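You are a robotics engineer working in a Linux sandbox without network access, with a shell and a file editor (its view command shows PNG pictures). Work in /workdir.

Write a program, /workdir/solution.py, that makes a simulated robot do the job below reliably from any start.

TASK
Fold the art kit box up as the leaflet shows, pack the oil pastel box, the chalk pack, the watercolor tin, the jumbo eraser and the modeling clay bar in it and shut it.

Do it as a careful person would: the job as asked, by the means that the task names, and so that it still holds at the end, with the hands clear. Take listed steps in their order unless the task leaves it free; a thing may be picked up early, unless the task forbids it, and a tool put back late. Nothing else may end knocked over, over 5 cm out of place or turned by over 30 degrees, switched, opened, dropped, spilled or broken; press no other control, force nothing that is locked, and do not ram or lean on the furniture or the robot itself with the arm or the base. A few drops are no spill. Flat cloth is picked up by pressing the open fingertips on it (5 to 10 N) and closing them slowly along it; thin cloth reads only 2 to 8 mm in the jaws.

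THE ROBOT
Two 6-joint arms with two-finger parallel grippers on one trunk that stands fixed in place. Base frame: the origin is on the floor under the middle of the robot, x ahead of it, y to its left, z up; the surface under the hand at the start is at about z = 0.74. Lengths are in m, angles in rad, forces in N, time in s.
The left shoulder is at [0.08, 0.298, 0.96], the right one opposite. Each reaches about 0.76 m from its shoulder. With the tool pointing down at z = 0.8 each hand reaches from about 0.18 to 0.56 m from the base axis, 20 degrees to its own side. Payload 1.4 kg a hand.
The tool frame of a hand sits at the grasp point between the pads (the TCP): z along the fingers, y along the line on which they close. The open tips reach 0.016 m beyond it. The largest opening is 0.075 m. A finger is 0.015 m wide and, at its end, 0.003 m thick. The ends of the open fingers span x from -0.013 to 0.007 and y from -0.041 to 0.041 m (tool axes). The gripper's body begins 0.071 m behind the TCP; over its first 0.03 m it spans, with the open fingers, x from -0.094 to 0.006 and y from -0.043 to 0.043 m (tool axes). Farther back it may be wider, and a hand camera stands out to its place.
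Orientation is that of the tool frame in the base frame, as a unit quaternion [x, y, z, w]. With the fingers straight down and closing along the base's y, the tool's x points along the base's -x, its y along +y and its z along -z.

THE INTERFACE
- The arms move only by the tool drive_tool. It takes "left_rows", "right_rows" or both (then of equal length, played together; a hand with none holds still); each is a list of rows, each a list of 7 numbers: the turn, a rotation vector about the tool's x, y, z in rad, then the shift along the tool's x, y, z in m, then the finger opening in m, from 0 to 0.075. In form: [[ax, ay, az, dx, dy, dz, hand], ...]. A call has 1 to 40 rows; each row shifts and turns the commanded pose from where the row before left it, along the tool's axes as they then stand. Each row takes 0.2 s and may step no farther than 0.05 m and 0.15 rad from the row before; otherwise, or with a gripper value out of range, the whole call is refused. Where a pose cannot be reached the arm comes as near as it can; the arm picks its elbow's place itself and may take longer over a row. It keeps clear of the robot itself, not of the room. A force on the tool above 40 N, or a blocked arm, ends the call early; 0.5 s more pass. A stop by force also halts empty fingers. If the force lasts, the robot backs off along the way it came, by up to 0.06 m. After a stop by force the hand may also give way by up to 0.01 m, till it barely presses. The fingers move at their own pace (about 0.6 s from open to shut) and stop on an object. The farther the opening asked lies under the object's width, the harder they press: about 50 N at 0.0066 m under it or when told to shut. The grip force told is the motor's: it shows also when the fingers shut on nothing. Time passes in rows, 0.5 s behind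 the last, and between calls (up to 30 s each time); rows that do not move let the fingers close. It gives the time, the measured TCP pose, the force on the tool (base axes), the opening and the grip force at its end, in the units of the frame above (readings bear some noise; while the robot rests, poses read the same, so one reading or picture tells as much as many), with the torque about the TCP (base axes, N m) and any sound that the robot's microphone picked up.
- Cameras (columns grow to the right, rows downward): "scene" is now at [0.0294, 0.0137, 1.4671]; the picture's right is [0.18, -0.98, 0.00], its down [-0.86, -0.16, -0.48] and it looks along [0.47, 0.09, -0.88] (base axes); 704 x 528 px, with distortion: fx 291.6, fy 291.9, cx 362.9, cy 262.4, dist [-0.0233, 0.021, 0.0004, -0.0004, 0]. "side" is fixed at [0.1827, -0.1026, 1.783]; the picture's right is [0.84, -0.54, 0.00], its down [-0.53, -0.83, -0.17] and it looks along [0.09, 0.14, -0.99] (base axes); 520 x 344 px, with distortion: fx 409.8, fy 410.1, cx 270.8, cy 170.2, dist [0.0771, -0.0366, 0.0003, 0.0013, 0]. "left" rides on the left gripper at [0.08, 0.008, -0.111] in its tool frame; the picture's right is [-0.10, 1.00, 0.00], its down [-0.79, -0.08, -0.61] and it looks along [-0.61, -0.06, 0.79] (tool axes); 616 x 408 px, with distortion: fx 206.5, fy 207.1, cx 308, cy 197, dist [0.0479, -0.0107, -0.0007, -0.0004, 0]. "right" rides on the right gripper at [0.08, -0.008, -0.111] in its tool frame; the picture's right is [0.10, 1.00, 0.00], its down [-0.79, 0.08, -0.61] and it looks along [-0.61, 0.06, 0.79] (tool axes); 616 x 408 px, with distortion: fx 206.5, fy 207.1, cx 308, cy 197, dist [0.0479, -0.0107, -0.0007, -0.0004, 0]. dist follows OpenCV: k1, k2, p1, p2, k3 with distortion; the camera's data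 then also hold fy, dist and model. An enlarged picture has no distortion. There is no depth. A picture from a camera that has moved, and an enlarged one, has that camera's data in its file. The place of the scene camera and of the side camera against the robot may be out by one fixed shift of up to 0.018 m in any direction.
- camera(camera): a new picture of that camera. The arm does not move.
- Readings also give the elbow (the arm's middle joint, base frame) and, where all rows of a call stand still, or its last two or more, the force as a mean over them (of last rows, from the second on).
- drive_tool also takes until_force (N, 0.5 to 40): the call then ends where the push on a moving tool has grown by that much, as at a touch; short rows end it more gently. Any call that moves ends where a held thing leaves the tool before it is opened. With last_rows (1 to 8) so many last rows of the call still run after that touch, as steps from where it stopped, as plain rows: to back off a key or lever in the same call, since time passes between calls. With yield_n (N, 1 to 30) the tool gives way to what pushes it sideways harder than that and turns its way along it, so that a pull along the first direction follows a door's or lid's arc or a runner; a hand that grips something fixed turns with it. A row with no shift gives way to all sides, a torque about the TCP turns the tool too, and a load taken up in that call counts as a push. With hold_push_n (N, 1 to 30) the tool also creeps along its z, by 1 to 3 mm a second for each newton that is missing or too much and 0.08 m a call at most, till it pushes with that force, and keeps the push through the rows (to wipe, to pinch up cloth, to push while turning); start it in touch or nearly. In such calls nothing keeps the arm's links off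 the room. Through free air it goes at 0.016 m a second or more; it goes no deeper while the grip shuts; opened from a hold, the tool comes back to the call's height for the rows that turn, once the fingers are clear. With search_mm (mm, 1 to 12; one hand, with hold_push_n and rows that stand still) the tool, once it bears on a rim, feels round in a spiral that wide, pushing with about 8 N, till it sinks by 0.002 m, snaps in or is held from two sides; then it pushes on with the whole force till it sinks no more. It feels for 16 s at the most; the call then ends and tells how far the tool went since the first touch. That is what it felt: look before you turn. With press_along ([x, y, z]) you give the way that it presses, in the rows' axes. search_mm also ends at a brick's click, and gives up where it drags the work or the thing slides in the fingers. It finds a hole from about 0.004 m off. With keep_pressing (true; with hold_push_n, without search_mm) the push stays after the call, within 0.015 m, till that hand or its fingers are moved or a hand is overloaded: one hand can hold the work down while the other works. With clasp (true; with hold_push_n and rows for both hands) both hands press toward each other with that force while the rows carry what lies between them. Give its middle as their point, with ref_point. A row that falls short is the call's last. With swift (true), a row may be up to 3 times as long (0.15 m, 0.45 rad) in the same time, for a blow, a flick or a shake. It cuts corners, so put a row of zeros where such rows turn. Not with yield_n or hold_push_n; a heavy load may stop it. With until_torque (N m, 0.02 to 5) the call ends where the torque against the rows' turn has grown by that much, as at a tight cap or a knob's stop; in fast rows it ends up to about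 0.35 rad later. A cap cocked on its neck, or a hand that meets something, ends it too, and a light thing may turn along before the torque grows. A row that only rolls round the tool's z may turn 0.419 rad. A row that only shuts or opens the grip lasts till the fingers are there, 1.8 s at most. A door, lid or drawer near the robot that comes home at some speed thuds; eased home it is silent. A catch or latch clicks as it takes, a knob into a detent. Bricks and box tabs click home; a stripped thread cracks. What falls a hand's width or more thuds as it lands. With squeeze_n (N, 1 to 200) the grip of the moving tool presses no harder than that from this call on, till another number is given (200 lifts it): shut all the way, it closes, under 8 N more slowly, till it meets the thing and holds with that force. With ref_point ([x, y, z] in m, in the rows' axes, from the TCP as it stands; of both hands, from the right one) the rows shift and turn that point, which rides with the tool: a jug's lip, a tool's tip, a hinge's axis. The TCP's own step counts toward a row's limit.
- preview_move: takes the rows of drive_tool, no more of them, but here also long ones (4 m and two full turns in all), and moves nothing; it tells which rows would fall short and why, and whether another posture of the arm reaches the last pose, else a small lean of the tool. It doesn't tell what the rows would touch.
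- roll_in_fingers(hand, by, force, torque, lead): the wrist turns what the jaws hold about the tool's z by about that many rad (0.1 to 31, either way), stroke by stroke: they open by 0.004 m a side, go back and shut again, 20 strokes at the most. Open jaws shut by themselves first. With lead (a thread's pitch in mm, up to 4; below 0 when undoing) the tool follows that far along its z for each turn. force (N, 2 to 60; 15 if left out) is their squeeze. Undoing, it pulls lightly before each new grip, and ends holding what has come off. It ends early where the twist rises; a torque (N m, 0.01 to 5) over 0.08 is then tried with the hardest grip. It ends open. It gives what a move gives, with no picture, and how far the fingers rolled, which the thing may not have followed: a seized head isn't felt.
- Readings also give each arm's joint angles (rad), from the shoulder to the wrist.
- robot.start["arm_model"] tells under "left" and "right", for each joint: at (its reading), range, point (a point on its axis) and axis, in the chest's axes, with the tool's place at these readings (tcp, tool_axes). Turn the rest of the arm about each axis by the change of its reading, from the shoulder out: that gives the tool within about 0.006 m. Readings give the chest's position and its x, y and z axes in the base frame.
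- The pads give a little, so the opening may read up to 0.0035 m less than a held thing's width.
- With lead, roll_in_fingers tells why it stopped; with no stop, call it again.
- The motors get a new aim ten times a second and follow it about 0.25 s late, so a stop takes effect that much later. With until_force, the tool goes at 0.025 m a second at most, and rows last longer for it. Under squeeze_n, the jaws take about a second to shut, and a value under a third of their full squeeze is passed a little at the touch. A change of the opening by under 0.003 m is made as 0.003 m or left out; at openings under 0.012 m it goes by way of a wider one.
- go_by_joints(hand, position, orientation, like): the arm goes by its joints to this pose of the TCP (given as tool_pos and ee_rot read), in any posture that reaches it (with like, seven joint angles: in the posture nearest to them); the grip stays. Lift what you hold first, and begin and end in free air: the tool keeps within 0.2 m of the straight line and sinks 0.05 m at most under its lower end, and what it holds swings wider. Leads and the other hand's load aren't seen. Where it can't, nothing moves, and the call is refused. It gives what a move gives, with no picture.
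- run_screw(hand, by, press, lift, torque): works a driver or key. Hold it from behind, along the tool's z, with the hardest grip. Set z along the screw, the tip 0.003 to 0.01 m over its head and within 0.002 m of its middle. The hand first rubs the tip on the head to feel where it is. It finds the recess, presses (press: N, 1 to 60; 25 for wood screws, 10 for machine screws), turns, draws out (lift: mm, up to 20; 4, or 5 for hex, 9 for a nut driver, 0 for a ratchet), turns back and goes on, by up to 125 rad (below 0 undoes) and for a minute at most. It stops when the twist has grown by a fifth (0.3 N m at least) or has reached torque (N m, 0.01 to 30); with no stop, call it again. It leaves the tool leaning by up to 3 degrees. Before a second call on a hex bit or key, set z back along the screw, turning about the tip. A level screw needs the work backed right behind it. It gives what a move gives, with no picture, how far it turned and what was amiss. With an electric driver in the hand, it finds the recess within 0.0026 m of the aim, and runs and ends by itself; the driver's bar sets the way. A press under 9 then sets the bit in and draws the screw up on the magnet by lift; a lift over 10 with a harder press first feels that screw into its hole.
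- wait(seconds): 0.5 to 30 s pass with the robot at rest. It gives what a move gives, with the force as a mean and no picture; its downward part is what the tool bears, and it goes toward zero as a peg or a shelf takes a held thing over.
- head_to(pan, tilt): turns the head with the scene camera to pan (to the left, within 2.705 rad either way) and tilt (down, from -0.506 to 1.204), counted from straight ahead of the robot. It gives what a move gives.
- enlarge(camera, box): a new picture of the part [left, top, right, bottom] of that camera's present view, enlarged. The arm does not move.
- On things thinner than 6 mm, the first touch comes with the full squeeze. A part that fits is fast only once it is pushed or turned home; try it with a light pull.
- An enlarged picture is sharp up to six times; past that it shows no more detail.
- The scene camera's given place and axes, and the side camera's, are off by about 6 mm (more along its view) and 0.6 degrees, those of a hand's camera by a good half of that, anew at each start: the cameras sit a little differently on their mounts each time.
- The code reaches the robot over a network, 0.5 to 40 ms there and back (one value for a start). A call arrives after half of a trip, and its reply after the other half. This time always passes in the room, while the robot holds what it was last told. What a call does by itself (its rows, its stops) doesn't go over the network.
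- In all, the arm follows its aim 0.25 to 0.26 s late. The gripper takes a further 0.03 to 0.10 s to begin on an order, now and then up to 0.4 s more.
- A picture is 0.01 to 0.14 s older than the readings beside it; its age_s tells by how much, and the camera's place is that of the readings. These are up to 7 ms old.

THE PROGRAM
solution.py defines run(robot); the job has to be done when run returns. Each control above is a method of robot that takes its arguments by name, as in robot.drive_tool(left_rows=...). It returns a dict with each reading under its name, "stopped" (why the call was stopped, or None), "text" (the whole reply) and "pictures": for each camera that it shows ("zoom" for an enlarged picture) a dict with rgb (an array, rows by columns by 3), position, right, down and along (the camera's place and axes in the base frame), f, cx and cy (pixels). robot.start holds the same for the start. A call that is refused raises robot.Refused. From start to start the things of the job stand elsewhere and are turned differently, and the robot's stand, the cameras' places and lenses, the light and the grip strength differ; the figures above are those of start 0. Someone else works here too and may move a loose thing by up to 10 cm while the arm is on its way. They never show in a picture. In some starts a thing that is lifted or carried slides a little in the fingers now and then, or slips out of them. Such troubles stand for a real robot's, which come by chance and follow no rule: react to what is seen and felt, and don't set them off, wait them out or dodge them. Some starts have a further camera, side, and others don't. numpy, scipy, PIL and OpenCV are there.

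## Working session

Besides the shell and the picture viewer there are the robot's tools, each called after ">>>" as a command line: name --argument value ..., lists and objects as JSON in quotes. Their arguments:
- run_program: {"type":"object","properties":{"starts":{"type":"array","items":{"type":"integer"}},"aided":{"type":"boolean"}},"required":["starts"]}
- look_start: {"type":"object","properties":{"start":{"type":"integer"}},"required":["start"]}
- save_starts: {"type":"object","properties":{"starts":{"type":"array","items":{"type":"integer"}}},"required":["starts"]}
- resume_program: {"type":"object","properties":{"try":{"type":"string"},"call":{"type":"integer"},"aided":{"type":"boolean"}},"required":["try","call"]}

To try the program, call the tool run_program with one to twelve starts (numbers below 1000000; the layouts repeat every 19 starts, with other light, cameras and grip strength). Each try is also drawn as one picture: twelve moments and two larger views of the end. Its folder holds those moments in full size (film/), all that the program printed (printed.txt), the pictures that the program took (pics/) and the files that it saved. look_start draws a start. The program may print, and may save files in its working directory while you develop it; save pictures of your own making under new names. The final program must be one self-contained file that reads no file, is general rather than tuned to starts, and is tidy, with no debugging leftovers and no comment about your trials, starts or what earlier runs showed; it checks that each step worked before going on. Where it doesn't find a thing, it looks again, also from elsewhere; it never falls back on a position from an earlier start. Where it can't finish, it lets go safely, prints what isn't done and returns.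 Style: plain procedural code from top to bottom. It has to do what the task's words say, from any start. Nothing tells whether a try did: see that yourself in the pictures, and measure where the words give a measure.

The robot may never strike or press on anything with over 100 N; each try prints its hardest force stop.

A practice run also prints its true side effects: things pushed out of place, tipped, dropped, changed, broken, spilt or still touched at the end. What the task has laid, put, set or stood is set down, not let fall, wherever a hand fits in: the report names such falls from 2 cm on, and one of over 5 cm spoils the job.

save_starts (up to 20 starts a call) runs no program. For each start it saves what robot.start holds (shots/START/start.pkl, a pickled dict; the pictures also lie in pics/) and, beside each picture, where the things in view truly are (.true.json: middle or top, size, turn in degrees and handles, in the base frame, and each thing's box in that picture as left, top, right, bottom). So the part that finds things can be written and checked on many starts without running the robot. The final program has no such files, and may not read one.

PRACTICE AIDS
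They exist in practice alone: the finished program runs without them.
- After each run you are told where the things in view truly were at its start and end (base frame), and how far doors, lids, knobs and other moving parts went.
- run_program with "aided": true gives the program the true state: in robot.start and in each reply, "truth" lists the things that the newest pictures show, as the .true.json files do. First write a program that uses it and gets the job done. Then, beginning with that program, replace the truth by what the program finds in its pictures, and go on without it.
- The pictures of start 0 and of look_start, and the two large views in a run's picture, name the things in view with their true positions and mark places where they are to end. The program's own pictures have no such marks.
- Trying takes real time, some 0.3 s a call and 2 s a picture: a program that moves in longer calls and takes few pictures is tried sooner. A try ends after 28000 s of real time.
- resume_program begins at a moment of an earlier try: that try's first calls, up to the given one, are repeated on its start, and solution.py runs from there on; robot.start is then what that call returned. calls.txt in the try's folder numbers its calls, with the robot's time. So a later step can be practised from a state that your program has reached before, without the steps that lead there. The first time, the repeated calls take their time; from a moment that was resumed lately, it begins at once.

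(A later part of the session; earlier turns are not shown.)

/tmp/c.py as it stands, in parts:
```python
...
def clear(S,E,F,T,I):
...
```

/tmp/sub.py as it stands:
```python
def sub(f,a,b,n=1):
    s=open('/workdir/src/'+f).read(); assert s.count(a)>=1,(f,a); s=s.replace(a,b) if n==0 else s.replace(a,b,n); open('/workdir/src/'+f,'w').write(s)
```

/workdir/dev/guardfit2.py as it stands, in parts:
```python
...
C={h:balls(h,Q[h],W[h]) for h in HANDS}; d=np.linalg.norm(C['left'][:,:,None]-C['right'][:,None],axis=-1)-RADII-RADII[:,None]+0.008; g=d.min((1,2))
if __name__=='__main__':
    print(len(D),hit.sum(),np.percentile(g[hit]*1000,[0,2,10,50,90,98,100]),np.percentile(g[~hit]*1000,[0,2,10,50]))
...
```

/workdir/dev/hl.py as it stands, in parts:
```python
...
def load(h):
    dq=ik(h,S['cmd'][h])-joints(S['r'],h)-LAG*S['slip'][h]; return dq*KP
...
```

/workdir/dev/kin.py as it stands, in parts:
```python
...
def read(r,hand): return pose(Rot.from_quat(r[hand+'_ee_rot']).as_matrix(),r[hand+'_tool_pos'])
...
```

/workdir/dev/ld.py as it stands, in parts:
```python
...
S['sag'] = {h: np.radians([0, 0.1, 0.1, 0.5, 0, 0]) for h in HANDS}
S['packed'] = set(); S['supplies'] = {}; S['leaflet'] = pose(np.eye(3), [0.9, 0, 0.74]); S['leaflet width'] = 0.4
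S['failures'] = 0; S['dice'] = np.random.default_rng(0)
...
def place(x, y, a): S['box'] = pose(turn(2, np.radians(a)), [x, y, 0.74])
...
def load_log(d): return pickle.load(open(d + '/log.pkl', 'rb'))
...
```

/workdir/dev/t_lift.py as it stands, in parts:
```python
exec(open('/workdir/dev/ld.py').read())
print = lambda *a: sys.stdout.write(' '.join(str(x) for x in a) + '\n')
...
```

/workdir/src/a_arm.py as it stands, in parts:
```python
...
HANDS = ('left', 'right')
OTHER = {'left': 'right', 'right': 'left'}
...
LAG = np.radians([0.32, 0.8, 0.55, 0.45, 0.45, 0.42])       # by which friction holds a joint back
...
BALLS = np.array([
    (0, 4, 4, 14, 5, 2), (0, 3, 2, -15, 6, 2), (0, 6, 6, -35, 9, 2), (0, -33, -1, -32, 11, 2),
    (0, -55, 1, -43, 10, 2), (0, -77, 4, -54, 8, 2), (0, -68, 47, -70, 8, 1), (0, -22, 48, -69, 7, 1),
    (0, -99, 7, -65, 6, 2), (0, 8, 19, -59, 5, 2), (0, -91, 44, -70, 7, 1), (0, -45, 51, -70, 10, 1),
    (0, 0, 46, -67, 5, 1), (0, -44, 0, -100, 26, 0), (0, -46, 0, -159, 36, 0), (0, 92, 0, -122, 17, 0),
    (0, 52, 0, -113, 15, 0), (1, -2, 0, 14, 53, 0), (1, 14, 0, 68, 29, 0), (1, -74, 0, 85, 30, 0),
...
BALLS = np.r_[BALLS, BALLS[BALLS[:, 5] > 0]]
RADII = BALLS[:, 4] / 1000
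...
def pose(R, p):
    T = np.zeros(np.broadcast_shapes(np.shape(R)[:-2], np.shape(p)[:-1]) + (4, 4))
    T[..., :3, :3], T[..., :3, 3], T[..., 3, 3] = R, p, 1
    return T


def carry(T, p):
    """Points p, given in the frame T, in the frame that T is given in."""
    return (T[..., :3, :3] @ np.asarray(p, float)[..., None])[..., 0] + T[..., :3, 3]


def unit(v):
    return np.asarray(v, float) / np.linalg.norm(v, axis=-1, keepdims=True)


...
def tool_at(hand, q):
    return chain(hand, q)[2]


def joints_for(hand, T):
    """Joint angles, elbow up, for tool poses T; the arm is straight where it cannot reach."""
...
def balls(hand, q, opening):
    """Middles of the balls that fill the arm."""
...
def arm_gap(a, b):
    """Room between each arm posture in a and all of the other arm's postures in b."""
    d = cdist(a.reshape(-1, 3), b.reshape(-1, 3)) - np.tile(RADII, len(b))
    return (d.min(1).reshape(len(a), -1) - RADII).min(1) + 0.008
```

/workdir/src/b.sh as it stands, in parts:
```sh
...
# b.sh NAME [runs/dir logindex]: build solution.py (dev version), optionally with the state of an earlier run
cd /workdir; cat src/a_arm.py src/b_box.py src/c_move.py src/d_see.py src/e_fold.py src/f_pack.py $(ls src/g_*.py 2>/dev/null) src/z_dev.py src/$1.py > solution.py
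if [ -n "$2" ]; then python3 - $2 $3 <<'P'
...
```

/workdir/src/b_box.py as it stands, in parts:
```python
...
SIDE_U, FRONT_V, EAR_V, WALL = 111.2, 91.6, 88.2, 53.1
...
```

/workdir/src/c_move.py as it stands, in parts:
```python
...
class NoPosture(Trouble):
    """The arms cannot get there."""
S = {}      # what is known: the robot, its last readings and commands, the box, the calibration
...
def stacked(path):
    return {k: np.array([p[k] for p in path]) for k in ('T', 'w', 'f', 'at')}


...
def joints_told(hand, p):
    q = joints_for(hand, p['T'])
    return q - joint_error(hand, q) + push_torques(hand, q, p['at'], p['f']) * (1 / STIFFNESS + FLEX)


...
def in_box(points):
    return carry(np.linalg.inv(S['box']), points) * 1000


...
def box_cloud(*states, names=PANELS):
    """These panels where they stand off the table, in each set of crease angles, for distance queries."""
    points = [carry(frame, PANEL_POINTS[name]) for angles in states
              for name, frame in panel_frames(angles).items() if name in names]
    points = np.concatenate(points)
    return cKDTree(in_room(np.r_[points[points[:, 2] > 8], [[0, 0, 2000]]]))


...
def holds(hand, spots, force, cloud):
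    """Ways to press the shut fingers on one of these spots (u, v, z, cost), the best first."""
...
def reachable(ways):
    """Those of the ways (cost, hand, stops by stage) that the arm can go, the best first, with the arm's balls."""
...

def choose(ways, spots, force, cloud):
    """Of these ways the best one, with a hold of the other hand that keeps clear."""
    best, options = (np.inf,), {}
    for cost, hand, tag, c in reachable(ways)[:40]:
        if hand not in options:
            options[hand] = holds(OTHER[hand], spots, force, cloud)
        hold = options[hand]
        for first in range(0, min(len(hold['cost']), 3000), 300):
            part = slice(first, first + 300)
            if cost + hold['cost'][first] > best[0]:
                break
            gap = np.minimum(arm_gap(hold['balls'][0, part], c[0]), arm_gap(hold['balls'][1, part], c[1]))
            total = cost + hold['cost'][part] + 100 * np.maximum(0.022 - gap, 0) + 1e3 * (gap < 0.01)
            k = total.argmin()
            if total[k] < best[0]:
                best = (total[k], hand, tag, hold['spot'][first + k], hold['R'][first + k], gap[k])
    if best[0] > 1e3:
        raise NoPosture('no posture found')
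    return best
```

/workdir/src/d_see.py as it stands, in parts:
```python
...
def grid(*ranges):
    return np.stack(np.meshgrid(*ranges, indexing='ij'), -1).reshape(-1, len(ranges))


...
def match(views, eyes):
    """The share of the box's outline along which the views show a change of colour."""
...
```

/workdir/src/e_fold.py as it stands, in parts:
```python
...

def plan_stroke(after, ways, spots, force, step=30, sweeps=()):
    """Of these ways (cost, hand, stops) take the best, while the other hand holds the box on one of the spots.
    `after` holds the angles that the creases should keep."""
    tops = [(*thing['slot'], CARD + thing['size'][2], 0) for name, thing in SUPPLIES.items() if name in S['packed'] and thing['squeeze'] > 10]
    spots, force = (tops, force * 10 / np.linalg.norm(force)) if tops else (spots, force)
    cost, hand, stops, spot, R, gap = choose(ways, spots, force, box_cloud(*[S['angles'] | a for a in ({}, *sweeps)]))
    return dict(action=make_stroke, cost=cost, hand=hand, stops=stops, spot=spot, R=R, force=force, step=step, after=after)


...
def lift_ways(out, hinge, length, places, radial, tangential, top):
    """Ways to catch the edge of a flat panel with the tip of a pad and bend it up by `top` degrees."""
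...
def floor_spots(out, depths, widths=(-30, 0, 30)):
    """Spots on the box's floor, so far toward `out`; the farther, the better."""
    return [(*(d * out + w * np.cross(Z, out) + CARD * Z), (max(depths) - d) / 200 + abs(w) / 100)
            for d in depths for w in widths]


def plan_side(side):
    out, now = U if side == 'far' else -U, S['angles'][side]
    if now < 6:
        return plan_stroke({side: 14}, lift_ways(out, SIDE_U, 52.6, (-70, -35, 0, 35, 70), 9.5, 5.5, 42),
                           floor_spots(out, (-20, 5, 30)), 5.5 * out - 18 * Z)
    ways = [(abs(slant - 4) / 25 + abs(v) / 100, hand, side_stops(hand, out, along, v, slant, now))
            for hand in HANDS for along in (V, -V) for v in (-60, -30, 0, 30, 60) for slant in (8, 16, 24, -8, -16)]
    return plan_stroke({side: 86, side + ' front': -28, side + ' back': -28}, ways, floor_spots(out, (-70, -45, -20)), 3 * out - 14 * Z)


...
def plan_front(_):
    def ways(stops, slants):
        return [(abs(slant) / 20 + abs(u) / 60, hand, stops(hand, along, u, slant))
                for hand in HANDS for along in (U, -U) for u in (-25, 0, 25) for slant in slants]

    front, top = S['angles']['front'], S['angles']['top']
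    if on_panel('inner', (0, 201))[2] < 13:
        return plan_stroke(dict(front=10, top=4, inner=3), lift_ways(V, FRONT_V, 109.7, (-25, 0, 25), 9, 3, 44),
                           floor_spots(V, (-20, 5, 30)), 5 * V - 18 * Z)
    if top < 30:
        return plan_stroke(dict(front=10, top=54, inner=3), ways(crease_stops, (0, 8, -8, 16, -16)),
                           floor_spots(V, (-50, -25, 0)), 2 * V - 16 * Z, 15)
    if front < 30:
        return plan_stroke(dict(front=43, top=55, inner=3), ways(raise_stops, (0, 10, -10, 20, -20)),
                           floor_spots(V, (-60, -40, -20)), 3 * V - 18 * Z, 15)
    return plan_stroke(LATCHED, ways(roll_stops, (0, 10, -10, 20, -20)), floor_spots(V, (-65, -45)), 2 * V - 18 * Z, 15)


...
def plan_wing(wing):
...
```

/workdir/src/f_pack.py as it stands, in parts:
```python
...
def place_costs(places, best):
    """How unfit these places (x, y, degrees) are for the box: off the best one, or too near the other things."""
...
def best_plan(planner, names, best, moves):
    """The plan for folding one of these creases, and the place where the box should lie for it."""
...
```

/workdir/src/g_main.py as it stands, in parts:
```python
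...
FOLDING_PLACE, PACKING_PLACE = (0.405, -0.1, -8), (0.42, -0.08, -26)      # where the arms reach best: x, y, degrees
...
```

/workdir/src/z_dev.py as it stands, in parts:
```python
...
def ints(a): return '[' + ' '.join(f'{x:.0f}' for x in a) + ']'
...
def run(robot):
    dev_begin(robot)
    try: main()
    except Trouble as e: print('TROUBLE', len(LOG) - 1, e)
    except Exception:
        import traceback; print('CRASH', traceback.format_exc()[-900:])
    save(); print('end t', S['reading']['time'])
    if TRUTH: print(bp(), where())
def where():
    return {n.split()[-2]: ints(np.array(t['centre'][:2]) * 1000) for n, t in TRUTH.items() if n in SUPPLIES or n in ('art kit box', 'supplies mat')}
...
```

```bash
cd /workdir; cat /tmp/sub.py; python3 - <<'E'
exec(open('/tmp/sub.py').read())
sub('e_fold.py', """lift_ways(out, SIDE_U, 52.6, (-70, -35, 0, 35, 70), 9.5, 5.5, 42),
                           floor_spots(out, (-20, 5, 30)), 5.5 * out - 18 * Z)""", """lift_ways(out, SIDE_U, 52.6, (0,), 9.5, 5.5, 42),
                           floor_spots(out, (-45, -20, 5, 30), (-28, -14, 0, 14, 28)), 6 * out - 18 * Z)""")
E
cat > dev/dry.py <<'E'
# dry run of the planning from the calibrated state of each layout
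exec(open('/workdir/dev/ld.py').read())
print = lambda *a: sys.stdout.write(' '.join(str(x) for x in a) + '\n')
DIRS = {}
for d in sorted(glob.glob('/workdir/runs/10[34]_*')):
    if not d.endswith('start20'): DIRS[int(d.split('start')[1]) % 19] = d
def load_layout(n):
    L = load_log(DIRS[n]); e = next((e for e in L if 'S' in e and e['S'].get('supplies')), L[-1])
    S.clear(); S.update(copy.deepcopy(e['S'])); S.setdefault('first x', S['box'][0, 3]); return L
def xya(B): return f"({B[0,3]:.3f} {B[1,3]:.3f} {np.degrees(np.arctan2(B[1,0], B[0,0])):.0f})"
def dry(least, planner, where):
    moves = 0; s = ''
    for _ in range(12):
        names = [n for n in least if S['angles'][n] < least[n]]
        if not names: break
        t = time.time()
        try: plan, goal = best_plan(planner, names, where, moves)
        except Trouble: return s + ' FAIL'
        t = time.time() - t
        if goal is None: S['angles'] = S['angles'] | plan['after']; moves = 0; s += f" {list(plan['after'].items())[0]} {plan.get('hand', ' ')[0]}{plan['cost']:.1f} {t:.0f}s;"
        else: S['box'] = goal; moves += 1; s += f" ->{xya(goal)} {t:.0f}s;"
    return s
if __name__ == '__main__' and len(sys.argv) > 1:
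    for n in map(int, sys.argv[1:]):
        load_layout(n); print(n, xya(S['box']), len(S['supplies']), dry({'far': 76, 'near': 76}, plan_side, FOLDING_PLACE).replace("'", ''))
E
export OMP_NUM_THREADS=1 OPENBLAS_NUM_THREADS=1; (python3 dev/dry.py 0 1 2 3 4 5 6 7 8 > /tmp/a.txt & python3 dev/dry.py 9 10 11 12 13 14 15 16 17 18 > /tmp/b.txt; wait); cat /tmp/a.txt /tmp/b.txt
```

```text
def sub(f,a,b,n=1):
    s=open('/workdir/src/'+f).read(); assert s.count(a)>=1,(f,a); s=s.replace(a,b) if n==0 else s.replace(a,b,n); open('/workdir/src/'+f,'w').write(s)
0 (0.416 -0.031 -36) 5  (far, 14) r1.6 1s; (far, 86) r1.2 4s; ->(0.405 -0.100 -8) 12s; (near, 14) l2.3 5s; (near, 86) l1.6 12s;
1 (0.348 -0.219 17) 5  ->(0.355 -0.180 17) 6s; (far, 14) r3.2 1s; (far, 86) r1.5 6s; ->(0.405 -0.200 -8) 14s; (near, 14) l2.5 2s; (near, 86) l1.5 4s;
2 (0.443 -0.143 -28) 5  (far, 14) r1.8 0s; (far, 86) r1.4 1s; ->(0.403 -0.160 0) 27s; (near, 14) l2.2 4s; (near, 86) l1.3 5s;
3 (0.457 -0.101 -13) 4  (near, 14) l3.8 4s; (near, 86) l1.5 8s; ->(0.405 -0.100 -8) 2s; (far, 14) r2.0 1s; (far, 86) r1.4 5s;
4 (0.313 -0.240 4) 4  ->(0.393 -0.160 4) 1s; (far, 14) r1.9 1s; (far, 86) r1.4 2s; (near, 14) l2.4 4s; (near, 86) l1.4 6s;
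5 (0.381 -0.119 14) 5  ->(0.418 -0.140 14) 7s; (near, 14) l2.2 2s; (near, 86) l1.6 14s; ->(0.380 -0.160 -12) 5s; (far, 14) r2.0 1s; (far, 86) r1.1 2s;
6 (0.348 -0.230 -3) 4  ->(0.355 -0.180 -3) 1s; (far, 14) r1.6 1s; (far, 86) r1.2 2s; ->(0.405 -0.180 0) 5s; (near, 14) l2.2 3s; ->(0.393 -0.220 0) 9s; (near, 86) l1.7 2s;
7 (0.370 -0.046 2) 5  (far, 14) r2.7 2s; (far, 86) r1.5 5s; ->(0.405 -0.100 -8) 5s; (near, 14) l1.6 4s; (near, 86) l1.5 17s;
8 (0.414 -0.117 -10) 5  (near, 14) l1.4 3s; (near, 86) l1.1 5s; ->(0.393 -0.100 -16) 5s; (far, 14) r1.8 2s; (far, 86) r1.1 4s;
9 (0.395 -0.119 -7) 5  (far, 14) r1.9 1s; (far, 86) r1.3 2s; ->(0.418 -0.100 -8) 7s; (near, 14) l1.7 4s; (near, 86) l1.3 10s;
10 (0.346 -0.220 -24) 5  (far, 14) r1.7 0s; (far, 86) r1.1 2s; FAIL
11 (0.384 -0.215 -11) 5  ->(0.380 -0.180 -11) 5s; (far, 14) r1.8 1s; (far, 86) r1.1 2s; ->(0.405 -0.180 -8) 16s; (near, 14) l2.1 4s; (near, 86) l1.4 7s;
12 (0.455 -0.238 1) 5  ->(0.403 -0.160 1) 6s; (far, 14) r2.1 1s; (far, 86) r1.6 4s; (near, 14) l2.2 4s; (near, 86) l1.4 7s;
13 (0.461 -0.142 -21) 5  (near, 14) l2.9 1s; (near, 86) l1.3 3s; ->(0.409 -0.120 -8) 4s; (far, 14) r2.0 1s; (far, 86) r1.5 4s;
14 (0.412 -0.055 -9) 5  ->(0.405 -0.100 -9) 1s; (far, 14) r2.0 1s; (far, 86) r1.4 1s; (near, 14) l2.3 5s; (near, 86) l1.6 18s;
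15 (0.491 -0.238 -13) 5  ->(0.426 -0.200 -13) 5s; (near, 14) l2.3 2s; (near, 86) l1.3 2s; ->(0.401 -0.200 -24) 3s; (far, 14) r4.2 0s; (far, 86) r1.2 1s;
16 (0.355 -0.016 -31) 5  (far, 14) r1.1 2s; (far, 86) r0.9 4s; ->(0.405 -0.100 -8) 4s; (near, 14) l1.6 3s; (near, 86) l1.6 14s;
17 (0.384 -0.220 -5) 5  ->(0.405 -0.200 -5) 5s; (near, 14) l1.8 2s; (near, 86) l1.4 2s; ->(0.355 -0.200 0) 6s; (far, 14) r3.5 0s; (far, 86) r1.5 3s;
18 (0.478 -0.096 -27) 5  (near, 14) l2.7 2s; (near, 86) l0.9 2s; ->(0.401 -0.100 -8) 5s; (far, 14) r2.5 1s; (far, 86) r1.6 6s;
```

```bash
cd /workdir; cat > /tmp/q.py <<'E'
import sys; sys.argv=sys.argv[:1]
exec(open('/workdir/dev/dry.py').read())
for n in range(19):
    load_layout(n); print(n, xya(S['box']), 'leaflet', xya(S['leaflet']), round(S['leaflet width'],2), {k.split()[-2][:2]: ints(1000*T[:2,3]) for k,T in S['supplies'].items()})
load_layout(10); S['angles'] |= {'far': 86, 'far front': -28, 'far back': -28}
places = grid(np.arange(0.33, 0.47, 0.0125), np.arange(-0.26, -0.06, 0.02), np.arange(-36, 13, 4.))
boxes, costs = place_costs(places, FOLDING_PLACE)
for k in np.argsort(costs)[:300:12]:
    S['box']=boxes[k]
    try: c=plan_side('near')['cost']
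    except Trouble: c=None
    print(places[k], round(costs[k],1), c)
E
OMP_NUM_THREADS=1 python3 /tmp/q.py
```

```text
0 (0.416 -0.031 -36) leaflet (0.623 -0.052 -10) 0.47 {'ch': '[429 293]', 'pa': '[508 296]', 'cl': '[240 244]', 'ju': '[293 266]', 'wa': '[359 266]'}
1 (0.348 -0.219 17) leaflet (0.643 -0.209 4) 0.44 {'pa': '[515 103]', 'ch': '[441 130]', 'wa': '[367 133]', 'cl': '[247 157]', 'ju': '[306 157]'}
2 (0.443 -0.143 -28) leaflet (0.681 -0.018 -0) 0.77 {'pa': '[536 155]', 'cl': '[265 151]', 'ju': '[321 164]', 'ch': '[459 166]', 'wa': '[385 153]'}
3 (0.457 -0.101 -13) leaflet (0.695 -0.072 -4) 0.43 {'wa': '[463 332]', 'ch': '[413 284]', 'pa': '[342 250]', 'ju': '[524 360]'}
4 (0.313 -0.240 4) leaflet (0.583 -0.200 2) 0.44 {'ch': '[264 146]', 'wa': '[334 166]', 'cl': '[455 180]', 'ju': '[398 161]'}
5 (0.381 -0.119 14) leaflet (0.648 -0.180 2) 0.44 {'wa': '[388 169]', 'pa': '[535 195]', 'ch': '[457 194]', 'ju': '[322 169]', 'cl': '[268 148]'}
6 (0.348 -0.230 -3) leaflet (0.557 -0.246 4) 0.44 {'pa': '[474 131]', 'ju': '[265 175]', 'cl': '[206 172]', 'ch': '[400 154]'}
7 (0.370 -0.046 2) leaflet (0.577 -0.038 -6) 0.46 {'cl': '[238 252]', 'ju': '[294 264]', 'ch': '[431 265]', 'pa': '[509 254]', 'wa': '[359 253]'}
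8 (0.414 -0.117 -10) leaflet (0.694 0.013 0) 0.66 {'wa': '[423 235]', 'ch': '[493 258]', 'ju': '[358 236]', 'pa': '[571 259]', 'cl': '[303 215]'}
9 (0.395 -0.119 -7) leaflet (0.603 -0.119 0) 0.44 {'ju': '[277 211]', 'ch': '[411 242]', 'cl': '[225 187]', 'pa': '[489 247]', 'wa': '[343 214]'}
10 (0.346 -0.220 -24) leaflet (0.558 -0.142 10) 0.62 {'cl': '[503 108]', 'pa': '[234 98]', 'wa': '[383 103]', 'ju': '[446 93]', 'ch': '[312 89]'}
11 (0.384 -0.215 -11) leaflet (0.627 -0.233 4) 0.43 {'cl': '[510 135]', 'wa': '[389 146]', 'pa': '[240 159]', 'ju': '[451 129]', 'ch': '[316 140]'}
12 (0.455 -0.238 1) leaflet (0.669 -0.203 -4) 0.44 {'cl': '[292 154]', 'ch': '[486 170]', 'wa': '[413 156]', 'ju': '[348 165]', 'pa': '[563 160]'}
13 (0.461 -0.142 -21) leaflet (0.736 -0.021 -2) 0.66 {'ju': '[371 208]', 'ch': '[506 190]', 'cl': '[312 204]', 'wa': '[432 188]', 'pa': '[581 168]'}
14 (0.412 -0.055 -9) leaflet (0.660 -0.139 6) 0.44 {'pa': '[628 237]', 'ch': '[551 245]', 'wa': '[478 230]', 'ju': '[411 238]', 'cl': '[356 225]'}
15 (0.491 -0.238 -13) leaflet (0.753 -0.180 4) 0.44 {'ju': '[399 135]', 'wa': '[463 126]', 'ch': '[537 140]', 'cl': '[343 122]', 'pa': '[614 131]'}
16 (0.355 -0.016 -31) leaflet (0.611 -0.066 -0) 0.44 {'wa': '[373 291]', 'ju': '[311 315]', 'cl': '[254 315]', 'pa': '[521 261]', 'ch': '[447 289]'}
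17 (0.384 -0.220 -5) leaflet (0.663 -0.231 6) 0.44 {'pa': '[564 146]', 'ju': '[349 136]', 'cl': '[293 118]', 'wa': '[415 131]', 'ch': '[486 150]'}
18 (0.478 -0.096 -27) leaflet (0.698 -0.023 6) 0.68 {'cl': '[391 214]', 'pa': '[660 247]', 'ju': '[446 232]', 'ch': '[582 250]', 'wa': '[511 228]'}
[ 0.39 -0.22  0.  ] 3.1 None
[ 0.39 -0.24  0.  ] 3.6 None
[  0.37  -0.24 -12.  ] 3.8 None
[  0.37  -0.24 -20.  ] 4.0 None
[ 0.39 -0.26  0.  ] 4.1 None
[ 0.34 -0.22  8.  ] 4.2 None
[ 0.34 -0.24 -4.  ] 4.3 None
[ 0.37 -0.26  4.  ] 4.4 None
[ 0.36 -0.26  0.  ] 4.5 None
[  0.36  -0.26 -20.  ] 4.6 None
[ 0.34 -0.24 12.  ] 4.7 None
[ 0.33 -0.22 12.  ] 4.9 None
[ 0.33 -0.26 -8.  ] 5.0 None
[  0.38  -0.24 -16.  ] 5.1 None
[  0.37  -0.26 -24.  ] 5.3 None
[  0.33  -0.26 -36.  ] 5.7 None
[ 0.37 -0.2   0.  ] 6.1 None
[ 0.38 -0.2  -4.  ] 6.4 None
[  0.37  -0.22 -20.  ] 6.7 None
[ 0.33 -0.2   8.  ] 7.1 None
[ 0.42 -0.24  0.  ] 7.4 None
[ 0.42 -0.24 12.  ] 7.7 None
[  0.37  -0.26 -32.  ] 8.3 None
[  0.39  -0.22 -20.  ] 8.8 None
[ 0.44 -0.24  8.  ] 9.6 None
```

```bash
cd /workdir; python3 - <<'E'
exec(open('/tmp/sub.py').read())
sub('c_move.py', '''def choose(ways, spots, force, cloud):
    """Of these ways the best one, with a hold of the other hand that keeps clear."""
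    best, options = (np.inf,), {}
    for cost, hand, tag, c in reachable(ways)[:40]:
        if hand not in options:
            options[hand] = holds(OTHER[hand], spots, force, cloud)
        hold = options[hand]
        for first in range(0, min(len(hold['cost']), 3000), 300):
            part = slice(first, first + 300)
            if cost + hold['cost'][first] > best[0]:
                break
            gap = np.minimum(arm_gap(hold['balls'][0, part], c[0]), arm_gap(hold['balls'][1, part], c[1]))
            total = cost + hold['cost'][part] + 100 * np.maximum(0.022 - gap, 0) + 1e3 * (gap < 0.01)
            k = total.argmin()
            if total[k] < best[0]:
                best = (total[k], hand, tag, hold['spot'][first + k], hold['R'][first + k], gap[k])
    if best[0] > 1e3:
        raise NoPosture('no posture found')
    return best
''', '''def choose(ways, spots, force, cloud, in_line):
    """Of these ways the best one, with a hold of the other hand that keeps clear and, if asked, is in line with its push."""
    best, options = (np.inf,), {}
    for cost, hand, stops, c in reachable(ways)[:40]:
        if hand not in options:
            options[hand] = holds(OTHER[hand], spots, force, cloud)
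        hold, push = options[hand], stops['push'][-1]
        aside = np.abs((hold['spot'] - in_box(carry(push['T'], push['at']))) @ unit(np.cross(Z, force))) if in_line else 0
        costs = cost + hold['cost'] + (aside / 35) ** 2 + 1e3 * (aside > 36)
        for part in np.array_split(np.argsort(costs)[:3000], 10):
            if not len(part) or costs[part[0]] > min(best[0], 1e3):
                break
            gap = np.minimum(arm_gap(hold['balls'][0, part], c[0]), arm_gap(hold['balls'][1, part], c[1]))
            total = costs[part] + 100 * np.maximum(0.022 - gap, 0) + 1e3 * (gap < 0.01)
            if total.min() < best[0]:
                k = part[total.argmin()]
                best = (total.min(), hand, stops, hold['spot'][k], hold['R'][k])
    if best[0] > 1e3:
        raise NoPosture('no posture found')
    return best
''')
sub('e_fold.py', '''    cost, hand, stops, spot, R, gap = choose(ways, spots, force, box_cloud(*[S['angles'] | a for a in ({}, *sweeps)]))''',
'''    cloud = box_cloud(*[S['angles'] | angles for angles in ({}, *sweeps)])
    cost, hand, stops, spot, R = choose(ways, spots, force, cloud, in_line)''')
sub('e_fold.py', "step=30, sweeps=()):", "step=30, sweeps=(), in_line=False):")
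sub('e_fold.py', """lift_ways(out, SIDE_U, 52.6, (0,), 9.5, 5.5, 42),
                           floor_spots(out, (-45, -20, 5, 30), (-28, -14, 0, 14, 28)), 6 * out - 18 * Z)""", """lift_ways(out, SIDE_U, 52.6, (-60, -30, 0, 30, 60), 9.5, 5.5, 42),
                           floor_spots(out, (-45, -10, 25), range(-60, 61, 20)), 6 * out - 18 * Z, in_line=True)""")
sub('e_fold.py', """floor_spots(V, (-20, 5, 30)), 5 * V - 18 * Z)""", """floor_spots(V, (-20, 5, 30)), 5 * V - 18 * Z, in_line=True)""")
E
sed -i 's/{plan\[.cost.\]:.1f} {t:.0f}s;"/{plan["cost"]:.1f} {ints(in_box(carry(plan["stops"]["push"][-1]["T"], plan["stops"]["push"][-1]["at"]))[:2]) if "stops" in plan else ""}{ints(plan["spot"][:2]) if "spot" in plan else ""} {t:.0f}s;"/' dev/dry.py; python3 --version
export OMP_NUM_THREADS=1 OPENBLAS_NUM_THREADS=1; (python3 dev/dry.py 0 1 3 5 6 > /tmp/a.txt & python3 dev/dry.py 9 10 11 15 17 > /tmp/b.txt; wait); cat /tmp/a.txt /tmp/b.txt
```

```text
Python 3.13.15
0 (0.416 -0.031 -36) 5  (far, 14) r1.6 [164 0][-45 0] 1s; (far, 86) r1.2 [162 -30][-45 0] 4s; ->(0.405 -0.100 -8) 64s; (near, 14) l2.9 [-164 0][10 0] 8s; (near, 86) l1.6 [-162 30][70 0] 11s;
1 (0.348 -0.219 17) 5  (far, 14) r4.6 [164 30][-10 60] 1s; (far, 86) r1.7 [162 -30][-20 30] 1s; ->(0.405 -0.200 0) 31s; (near, 14) l2.7 [-164 30][-25 0] 5s; (near, 86) l1.4 [-162 60][20 0] 2s;
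3 (0.457 -0.101 -13) 4  (near, 14) l4.1 [-164 0][-25 -20] 8s; (near, 86) l1.5 [-162 -0][45 -30] 8s; ->(0.405 -0.100 -8) 1s; (far, 14) r2.0 [164 0][-45 0] 1s; (far, 86) r1.4 [162 -60][-20 0] 4s;
5 (0.381 -0.119 14) 5  ->(0.418 -0.140 14) 21s; (near, 14) l2.6 [-164 30][-25 0] 5s; (near, 86) l1.6 [-162 60][45 0] 15s; ->(0.380 -0.160 -12) 7s; (far, 14) r2.0 [164 -0][-45 0] 1s; (far, 86) r1.1 [162 0][-45 0] 2s;
6 (0.348 -0.230 -3) 4  (far, 14) r3.3 [164 60][-45 60] 1s; (far, 86) r1.4 [162 -0][-20 30] 1s; ->(0.393 -0.220 0) 12s; (near, 14) l3.0 [-164 30][10 0] 4s; (near, 86) l1.7 [-162 60][20 0] 2s;
9 (0.395 -0.119 -7) 5  (far, 14) r1.9 [164 0][-45 0] 1s; (far, 86) r1.3 [162 -30][-20 0] 2s; (near, 14) r3.2 [-164 30][-25 60] 10s; (near, 86) l2.0 [-162 30][20 0] 7s;
10 (0.346 -0.220 -24) 5  (far, 14) r2.0 [164 -0][-45 0] 1s; (far, 86) r1.1 [162 -0][-70 0] 1s; ->(0.368 -0.260 -28) 13s; (near, 14) l4.7 [-164 60][-25 60] 7s; ->(0.405 -0.220 8) 6s; (near, 86) l2.0 [-162 30][20 -30] 3s;
11 (0.384 -0.215 -11) 5  (far, 14) r3.2 [164 60][-45 60] 1s; (far, 86) r1.3 [162 -0][-70 0] 1s; ->(0.405 -0.180 -8) 44s; (near, 14) l2.9 [-164 30][10 0] 8s; (near, 86) l1.4 [-162 30][20 -30] 6s;
15 (0.491 -0.238 -13) 5  ->(0.426 -0.200 -13) 19s; (near, 14) l2.5 [-164 -0][-25 0] 5s; (near, 86) l1.3 [-162 60][20 0] 3s; ->(0.401 -0.200 -24) 5s; (far, 14) r3.5 [164 60][-45 40] 1s; (far, 86) r1.2 [162 -0][-70 0] 1s;
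17 (0.384 -0.220 -5) 5  (far, 14) r5.2 [164 30][-45 60] 1s; (far, 86) r1.6 [162 -0][-45 30] 1s; ->(0.418 -0.180 0) 35s; (near, 14) l2.5 [-164 0][10 0] 4s; (near, 86) l1.4 [-162 60][20 0] 2s;
```

```bash
cd /workdir; cat > /tmp/q.py <<'E'
import sys; sys.argv=sys.argv[:1]
exec(open('/workdir/dev/dry.py').read())
import cProfile,pstats
load_layout(0); S['angles'] |= {'far': 86, 'far front': -28, 'far back': -28}; place(0.405,-0.1,-8)
cProfile.run("print(dry({'far': 76, 'near': 76}, plan_side, FOLDING_PLACE))",'/tmp/prof')
pstats.Stats('/tmp/prof').sort_stats('cumtime').print_stats(16)
E
OMP_NUM_THREADS=1 python3 /tmp/q.py | cut -c1-150 | grep -v '^$'
```

```text
 ('near', 14) l2.9 [-164 0][10 0] 8s; ('near', 86) l1.6 [-162 30][70 0] 11s;
Sun Dec 27 10:32:25 2026    /tmp/prof
         2103400 function calls in 19.807 seconds
   Ordered by: cumulative time
   List reduced from 224 to 16 due to restriction <16>
   ncalls  tottime  percall  cumtime  percall filename:lineno(function)
        1    0.000    0.000   19.807   19.807 {built-in method builtins.exec}
        1    0.000    0.000   19.807   19.807 <string>:1(<module>)
        1    0.001    0.001   19.807   19.807 <string>:11(dry)
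        2    0.002    0.001   19.806    9.903 <string>:1499(best_plan)
        2    0.002    0.001   19.552    9.776 <string>:1093(plan_side)
        2    0.000    0.000   18.750    9.375 <string>:1007(plan_stroke)
        2    0.106    0.053   18.748    9.374 <string>:586(choose)
      294    4.073    0.014   16.623    0.057 <string>:168(arm_gap)
      294   10.912    0.037   10.912    0.037 {built-in method scipy.spatial._distance_pybind.cdist_euclidean}
        4    0.400    0.100    1.789    0.447 <string>:551(holds)
    17190    1.730    0.000    1.730    0.000 {method 'reduce' of 'numpy.ufunc' objects}
     1795    0.004    0.000    1.631    0.001 {method 'min' of 'numpy.ndarray' objects}
     7392    0.032    0.000    0.829    0.000 <string>:81(axes)
```

```bash
cd /workdir; python3 - <<'E'
exec(open('/tmp/sub.py').read())
sub('c_move.py', '''        for part in np.array_split(np.argsort(costs)[:3000], 10):
            if not len(part) or costs[part[0]] > min(best[0], 1e3):
                break
            gap = np.minimum(arm_gap(hold['balls'][0, part], c[0]), arm_gap(hold['balls'][1, part], c[1]))
            total = costs[part] + 100 * np.maximum(0.022 - gap, 0) + 1e3 * (gap < 0.01)
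            if total.min() < best[0]:
                k = part[total.argmin()]
                best = (total.min(), hand, stops, hold['spot'][k], hold['R'][k])
    if best[0] > 1e3:
        raise NoPosture('no posture found')
''', '''        unlike = np.unique(c[1, :, 0].round(3), axis=0, return_index=True)[1]
        for part in np.array_split(np.argsort(costs)[:3000], 6):
            total = costs[part]
            for i, told in grid(sorted(unlike, key=lambda i: i * 0.618 % 1), [0, 1]):
                part, total = part[total < best[0]], total[total < best[0]]
                if len(part):
                    gap = arm_gap(hold['balls'][told, part], c[told, i])
                    total = np.maximum(total, costs[part] + 100 * np.maximum(0.022 - gap, 0) + 1e3 * (gap < 0.01))
            if len(part) and total.min() < best[0]:
                k = part[total.argmin()]
                best = (total.min(), hand, stops, hold['spot'][k], hold['R'][k])
    if len(best) == 1:
        raise NoPosture('no posture found')
''')
sub('c_move.py', "best, options = (np.inf,), {}", "best, options = (1e3,), {}")
sub('a_arm.py', '''    """Room between each arm posture in a and all of the other arm's postures in b."""
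    d = cdist(a.reshape(-1, 3), b.reshape(-1, 3)) - np.tile(RADII, len(b))
    return (d.min(1).reshape(len(a), -1) - RADII).min(1) + 0.008
''', '''    """Room between each arm posture in a and the other arm's posture b."""
    d = cdist(b, a.reshape(-1, 3)) - RADII[:, None]
    return (d.min(0).reshape(len(a), -1) - RADII).min(1) + 0.008
''')
E
grep -n "arm_gap\|^def grid" -A0 src/*.py; grep -n "^def grid" -A4 src/d_see.py; OMP_NUM_THREADS=1 python3 /tmp/q.py | cut -c1-150 | grep -v '^$'
```

```text
src/a_arm.py:168:def arm_gap(a, b):
--
src/c_move.py:332:                    gap = arm_gap(hold['balls'][told, part], c[told, i])
--
src/d_see.py:21:def grid(*ranges):
21:def grid(*ranges):
22-    return np.stack(np.meshgrid(*ranges, indexing='ij'), -1).reshape(-1, len(ranges))
23-
24-
25-def span(reach, step):
 ('near', 14) l2.9 [-164 0][10 0] 2s; ('near', 86) l1.6 [-162 30][70 0] 2s;
Sun Dec 27 10:32:58 2026    /tmp/prof
         2155348 function calls in 3.287 seconds
   Ordered by: cumulative time
   List reduced from 238 to 16 due to restriction <16>
   ncalls  tottime  percall  cumtime  percall filename:lineno(function)
        1    0.000    0.000    3.287    3.287 {built-in method builtins.exec}
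        1    0.000    0.000    3.287    3.287 <string>:1(<module>)
        1    0.001    0.001    3.287    3.287 <string>:11(dry)
        2    0.002    0.001    3.286    1.643 <string>:1502(best_plan)
        2    0.001    0.001    3.042    1.521 <string>:1096(plan_side)
        2    0.000    0.000    2.315    1.158 <string>:1010(plan_stroke)
        2    0.055    0.027    2.314    1.157 <string>:586(choose)
        4    0.358    0.090    1.688    0.422 <string>:551(holds)
     7392    0.031    0.000    0.784    0.000 <string>:81(axes)
     3000    0.019    0.000    0.592    0.000 <string>:994(pad)
      168    0.003    0.000    0.497    0.003 <string>:304(joints_told)
      100    0.006    0.000    0.496    0.005 <string>:1066(side_stops)
     2100    0.021    0.000    0.453    0.000 <string>:1072(at)
      494    0.223    0.000    0.380    0.001 <string>:88(chain)
```

```bash
cd /workdir; cat > /tmp/q.py <<'E'
import pickle,glob,numpy as np
exec(open('/workdir/dev/ld.py').read())
L=load_log('/workdir/runs/081_start9'); print(L[2]['r']['text'].split('head pan')[1][:300], '|', L[2]['r']['text'][:100])
def resid(L,h,idx):
    out=[]
    for i in idx:
        e=L[i]
        if 'S' not in e or h not in e['S'].get('told',{}) or h+'_tool_pos' not in e['r']: continue
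        s=e['S']
        if np.abs(s['aim'][h]['f']).max()>0 or s['aim'][h]['T'][2,3]<0.86 or e['name']!='drive_tool': continue
        T=pose(Rotation.from_quat(e['r'][h+'_ee_rot']).as_matrix(), e['r'][h+'_tool_pos'])
        want=tool_at(h,joints_for(h,s['told'][h])-LAG*s['slip'][h])
        D=T@np.linalg.inv(want); out.append(np.r_[1000*(T[:3,3]-want[:3,3]),np.degrees(Rotation.from_matrix(D[:3,:3]).as_rotvec())])
    return np.array(out)
for d in sorted(glob.glob('/workdir/runs/104_*'))[:9]:
    L=load_log(d)
    for h in HANDS:
        r=resid(L,h,range(min(len(L),125)))
        if len(r): print(d[-2:],h[0],len(r),r.mean(0).round(1),r.std(0).round(1), L[0]['r'][h+'_ee_rot'])
for d in ('078','079','080','081'):
    L=load_log(f'/workdir/runs/{d}_start9')
    for h in HANDS:
        r=resid(L,h,range(3,len(L)))
        if len(r): print(d,h[0],len(r),r.mean(0).round(1),r.std(0).round(1))
E
python3 /tmp/q.py
```

```text
, tilt: [-0.201, 1.15] | time: 1040.9
left_tool_pos: [0.2808, 0.4627, 1.0216]
left_ee_rot: [-0.293, 0.953, 0.033, 0.076]
left
19 l 29 [ 0.4  0.6  0.4  0.1 -0.4  0.2] [1.8 0.8 1.1 0.2 0.5 0.2] [0.0, 1.0, 0.003, -0.01]
19 r 27 [ 0.6 -1.3  0.3 -0.4 -0.2 -0.2] [0.9 1.  0.9 0.3 0.3 0.2] [-0.004, 1.0, 0.003, -0.002]
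20 l 13 [ 0.2 -1.1  1.7  0.  -0.2  0.1] [1.1 1.1 2.5 0.2 0.3 0.2] [-0.002, 1.0, 0.009, 0.001]
20 r 15 [-2.3 -1.7  4.6 -0.3 -0.1 -0.3] [1.6 1.4 3.1 0.4 0.2 0.2] [-0.003, 1.0, 0.005, -0.002]
22 l 25 [-2.6  0.7 -0.7  0.1  0.1 -0.1] [1.4 1.4 1.3 0.1 0.2 0.2] [-0.002, 1.0, 0.009, -0.003]
22 r 27 [-1.2 -0.4  2.5 -0.2  0.1 -0.2] [1.4 1.1 2.2 0.4 0.3 0.1] [-0.003, 1.0, 0.002, 0.007]
25 l 29 [-0.3 -0.2  1.   0.2 -0.2  0.3] [0.9 1.  2.4 0.1 0.4 0.2] [0.002, 1.0, 0.003, 0.005]
25 r 23 [-3.2 -1.6 -0.  -0.  -0.  -0.2] [1.8 1.4 1.5 0.3 0.3 0.2] [-0.003, 1.0, 0.001, 0.006]
28 l 22 [-0.3  0.5  1.1  0.  -0.3  0. ] [1.  0.5 1.  0.1 0.3 0.1] [0.0, 1.0, -0.005, 0.0]
28 r 28 [-0.4 -0.8  0.1 -0.   0.1 -0.2] [1.1 1.4 1.7 0.3 0.3 0.1] [-0.002, 1.0, 0.003, -0.001]
29 l 30 [-1.7 -0.3  0.2  0.2  0.1 -0. ] [1.4 0.8 1.4 0.1 0.2 0.2] [-0.001, 1.0, 0.006, -0.002]
29 r 26 [-0.2 -0.4  0.3 -0.2 -0.2 -0.1] [0.9 0.8 2.  0.3 0.3 0.1] [-0.002, 1.0, 0.003, -0.001]
31 l 28 [-0.8  0.3  0.2  0.   0.1  0.2] [1.4 0.7 1.3 0.2 0.2 0.2] [0.0, 1.0, -0.005, 0.0]
31 r 23 [-1.1 -0.3  1.6 -0.  -0.1 -0.1] [0.9 0.7 1.8 0.1 0.2 0.1] [-0.002, 1.0, 0.006, -0.001]
33 l 31 [-0.9  0.5 -0.1 -0.1  0.   0.1] [0.9 0.9 1.  0.2 0.3 0.3] [0.001, 1.0, 0.004, 0.001]
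33 r 26 [-0.7 -1.5  2.5 -0.3 -0.2 -0.2] [1.  1.1 2.3 0.4 0.3 0.1] [-0.003, 1.0, 0.006, -0.003]
34 l 25 [-1.2  0.8  0.9  0.  -0.2  0.1] [0.9 1.3 0.9 0.1 0.3 0.1] [0.002, 1.0, 0.002, 0.005]
34 r 24 [-0.2  0.1  1.  -0.2 -0.1 -0.2] [0.9 1.2 1.8 0.3 0.3 0.1] [-0.001, 1.0, 0.003, -0.002]
```

```bash
cd /workdir; cat > /tmp/q.py <<'E'
import pickle,glob,re
seen={}
for d in sorted(glob.glob('/workdir/runs/*')):
    try: L=pickle.load(open(d+'/log.pkl','rb'))
    except Exception: continue
    for i,e in enumerate(L):
        if not isinstance(e,dict) or 'r' not in e: continue
        for l in e['r'].get('text','').split('\n'):
            if e['name'] in('drive_tool','go_by_joints') and not re.match(r'(left_|right_|time|chest|head|(left|right) joints allow)',l):
                k=re.sub(r'[-\d.]+|left|right','',l)[:45]
                if k not in seen: seen[k]=1; print(d[-11:],i,l[:330])
E
python3 /tmp/q.py | head -30; grep -h "no way" runs/*/out.txt | cut -c1-330 | head -12
```

```text
/006_start9 5 right hand out of reach, approached as far as the arm can: row 18 (row 18: the arm would meet the robot's body; short by 0.013 m and 0.052 rad)
/014_start9 20 stops so far: 1, the hardest at 40 N
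/014_start9 20 stopped in row 1 (right hand): the force on the tool passed its limit at 40 N (the readings are from after the stop); the commanded pose is now the measured one
/018_start9 62 stops so far: 1
/018_start9 62 stopped in row 3 (left hand): the arm was blocked (hand on something outside); the commanded pose is now the measured one
/042_start9 19 stopped in row 4 (left hand): the arm was blocked; the commanded pose is now the measured one
/072_start9 8 stopped in row 9 (left hand): the held thing left the tool; the commanded pose is now the measured one
/075_start9 9 heard: click, click
/089_start9 40 the right forearm leant on something, up to 8 N
TROUBLE 4 no way for the arms: left hand would fall short: row 19 (row 19: the arm would meet the other arm; short by 0.014 m and 0.035 rad; another posture of the arm reaches the last pose)
TROUBLE 14 no way for the arms: left hand would fall short: row 3, 4, 6, 8 (row 3: the arm would meet the other arm; short by 0.01 m and 0.017 rad; no clear posture reaches the last pose from here; it does with the tool turned by [-
TROUBLE 34 no way for the arms: right hand would fall short: row 8, 9 (row 8: the arm would meet the other arm; short by 0.009 m and 0.0 rad; another posture of the arm reaches the last pose)
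TROUBLE 8 no way for the arms: right hand would fall short: row 5, 6, 7, 8, 9, 10, 11, 12, 13, 14, 15, 16, 17, 18, 19, 20, 21, 22, 23, 24, 25 (row 5: the arm would meet the other arm; short by 0.005 m and 0.07 rad; no clear posture
trouble: no way for the arms: right hand would fall short: row 29, 30 (row 29: the arm would meet the robot's body; short by 0.016 m and 0.0 rad; no clear posture reaches the last pose from here; it does with the tool turned by [-
trouble: no way for the arms: right hand would fall short: row 29, 30 (row 29: the arm would meet the robot's body; short by 0.016 m and 0.0 rad; no clear posture reaches the last pose from here; it does with the tool turned by [-
trouble: no way for the arms: right hand would fall short: row 29, 30 (row 29: the arm would meet the robot's body; short by 0.018 m and 0.0 rad; no clear posture reaches the last pose from here; it does with the tool turned by [-
trouble: no way for the arms: right hand would fall short: row 35, 36 (row 35: the arm would meet the robot's body; short by 0.018 m and 0.0 rad; no clear posture reaches the last pose from here; it does with the tool turned by [-
trouble: no way for the arms: right hand would fall short: row 35, 36 (row 35: the arm would meet the robot's body; short by 0.02 m and 0.0 rad; no clear posture reaches the last pose from here; it does with the tool turned by [-0
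trouble: no way for the arms: right hand would fall short: row 35, 36 (row 35: the arm would meet the robot's body; short by 0.02 m and 0.0 rad; no clear posture reaches the last pose from here; it does with the tool turned by [-0
trouble: no way for the arms: right hand would fall short: row 35, 36 (row 35: the arm would meet the robot's body; short by 0.018 m and 0.0 rad; no clear posture reaches the last pose from here; it does with the tool turned by [-
trouble: no way for the arms: right hand would fall short: row 29, 30 (row 29: the arm would meet the robot's body; short by 0.016 m and 0.0 rad; no clear posture reaches the last pose from here; it does with the tool turned by [-
```

```bash
cd /workdir; cat > /tmp/q.py <<'E'
import sys; sys.argv=sys.argv[:1]
exec(open('/workdir/dev/dry.py').read())
L=load_log('/workdir/runs/104_start28'); S.update(copy.deepcopy(L[309]['S']))
p=plan_wing('near wing'); print(p['cost'],p['hand'])
for stage,path in p['stops'].items():
    s=stacked(path); q=joints_told(p['hand'],s); c=balls(p['hand'],q,s['w'])
    dx,dz=c[...,0]-0.172,c[...,2]-0.872; g=np.where((dx>0)&(dz>0),np.hypot(dx,dz),np.maximum(dx,dz))-RADII; g[:,BALLS[:,0]==3]=1
    hand, upper = BALLS[:, 0] < 2, BALLS[:, 0] == 3
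    folded = (np.linalg.norm(c[..., hand, None, :] - c[..., None, upper, :], axis=-1).min(-1) - 0.04- RADII[hand]).min(-1)
    for i in range(len(path))[-4:]:
        k=g[i].argmin(); print(stage,i,'stand',round(g[i,k]*1000),BALLS[k],ints(c[i,k]*1000),'folded',round(folded[i]*1000),q[i].round(2))
E
python3 /tmp/q.py; grep -B8 "row 29: the arm would meet the robot's body" runs/*/out.txt | grep -E "==|plan" | cut -c1-200 | head -4
```

```text
3.127724565698098 right
near 0 stand 43 [ 0.  4.  4. 14.  5.  2.] [170 -212 920] folded 15 [ 0.46 -0.8   2.5   1.21  1.69  1.88]
push 0 stand 12 [ 0.  4.  4. 14.  5.  2.] [180 -213 886] folded 13 [ 0.41 -0.76  2.62  1.04  1.68  1.84]
fold 19 stand 44 [   0.   92.    0. -122.   17.    0.] [132 -243 933] folded 28 [-0.24 -0.72  2.85  0.26  1.1   0.45]
fold 20 stand 44 [   0.   92.    0. -122.   17.    0.] [132 -243 933] folded 28 [-0.24 -0.72  2.85  0.26  1.1   0.45]
fold 21 stand 44 [   0.   92.    0. -122.   17.    0.] [132 -243 933] folded 28 [-0.24 -0.72  2.85  0.26  1.1   0.45]
fold 22 stand 44 [   0.   92.    0. -122.   17.    0.] [132 -243 933] folded 28 [-0.24 -0.72  2.85  0.26  1.1   0.45]
leave 0 stand 47 [   0.   92.    0. -122.   17.    0.] [124 -237 936] folded 27 [-0.21 -0.75  2.85  0.31  1.11  0.47]
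leave 1 stand 39 [  0.   8.  19. -59.   5.   2.] [199 -291 907] folded 28 [-0.14 -0.87  2.86  0.4   1.16  0.53]
leave 2 stand 29 [  0.   6.   6. -35.   9.   2.] [200 -271 898] folded 22 [-0.09 -1.03  2.88  0.53  1.19  0.57]
leave 3 stand 25 [ 0.  4.  4. 14.  5.  2.] [193 -262 894] folded 9 [-0.29 -1.26  2.77  0.94  1.05  0.4 ]
runs/089_start9/out.txt-== 690.5 far wing {'far wing': 100, 'back': np.float64(38.181580992609234)}
runs/089_start9/out.txt-plan 0.88 right [151 -212 196] [[-1.0, 0.0, 0.0], [-0.0, 0.46, -0.89]] [  0. -50.   3.] [[-0.48, 0.83, -0.28], [0.14, -0.24, -0.96]]
runs/089_start9/out.txt-== 715.6 near wing {'near wing': 70, 'back': np.float64(35.55230795131823)}
runs/089_start9/out.txt-plan 1.03 right [-146 -222 185] [[0.97, -0.16, 0.21], [0.26, 0.48, -0.84]] [  0. -50.   3.] [[-0.48, 0.83, -0.28], [0.14, -0.24, -0.96]]
```

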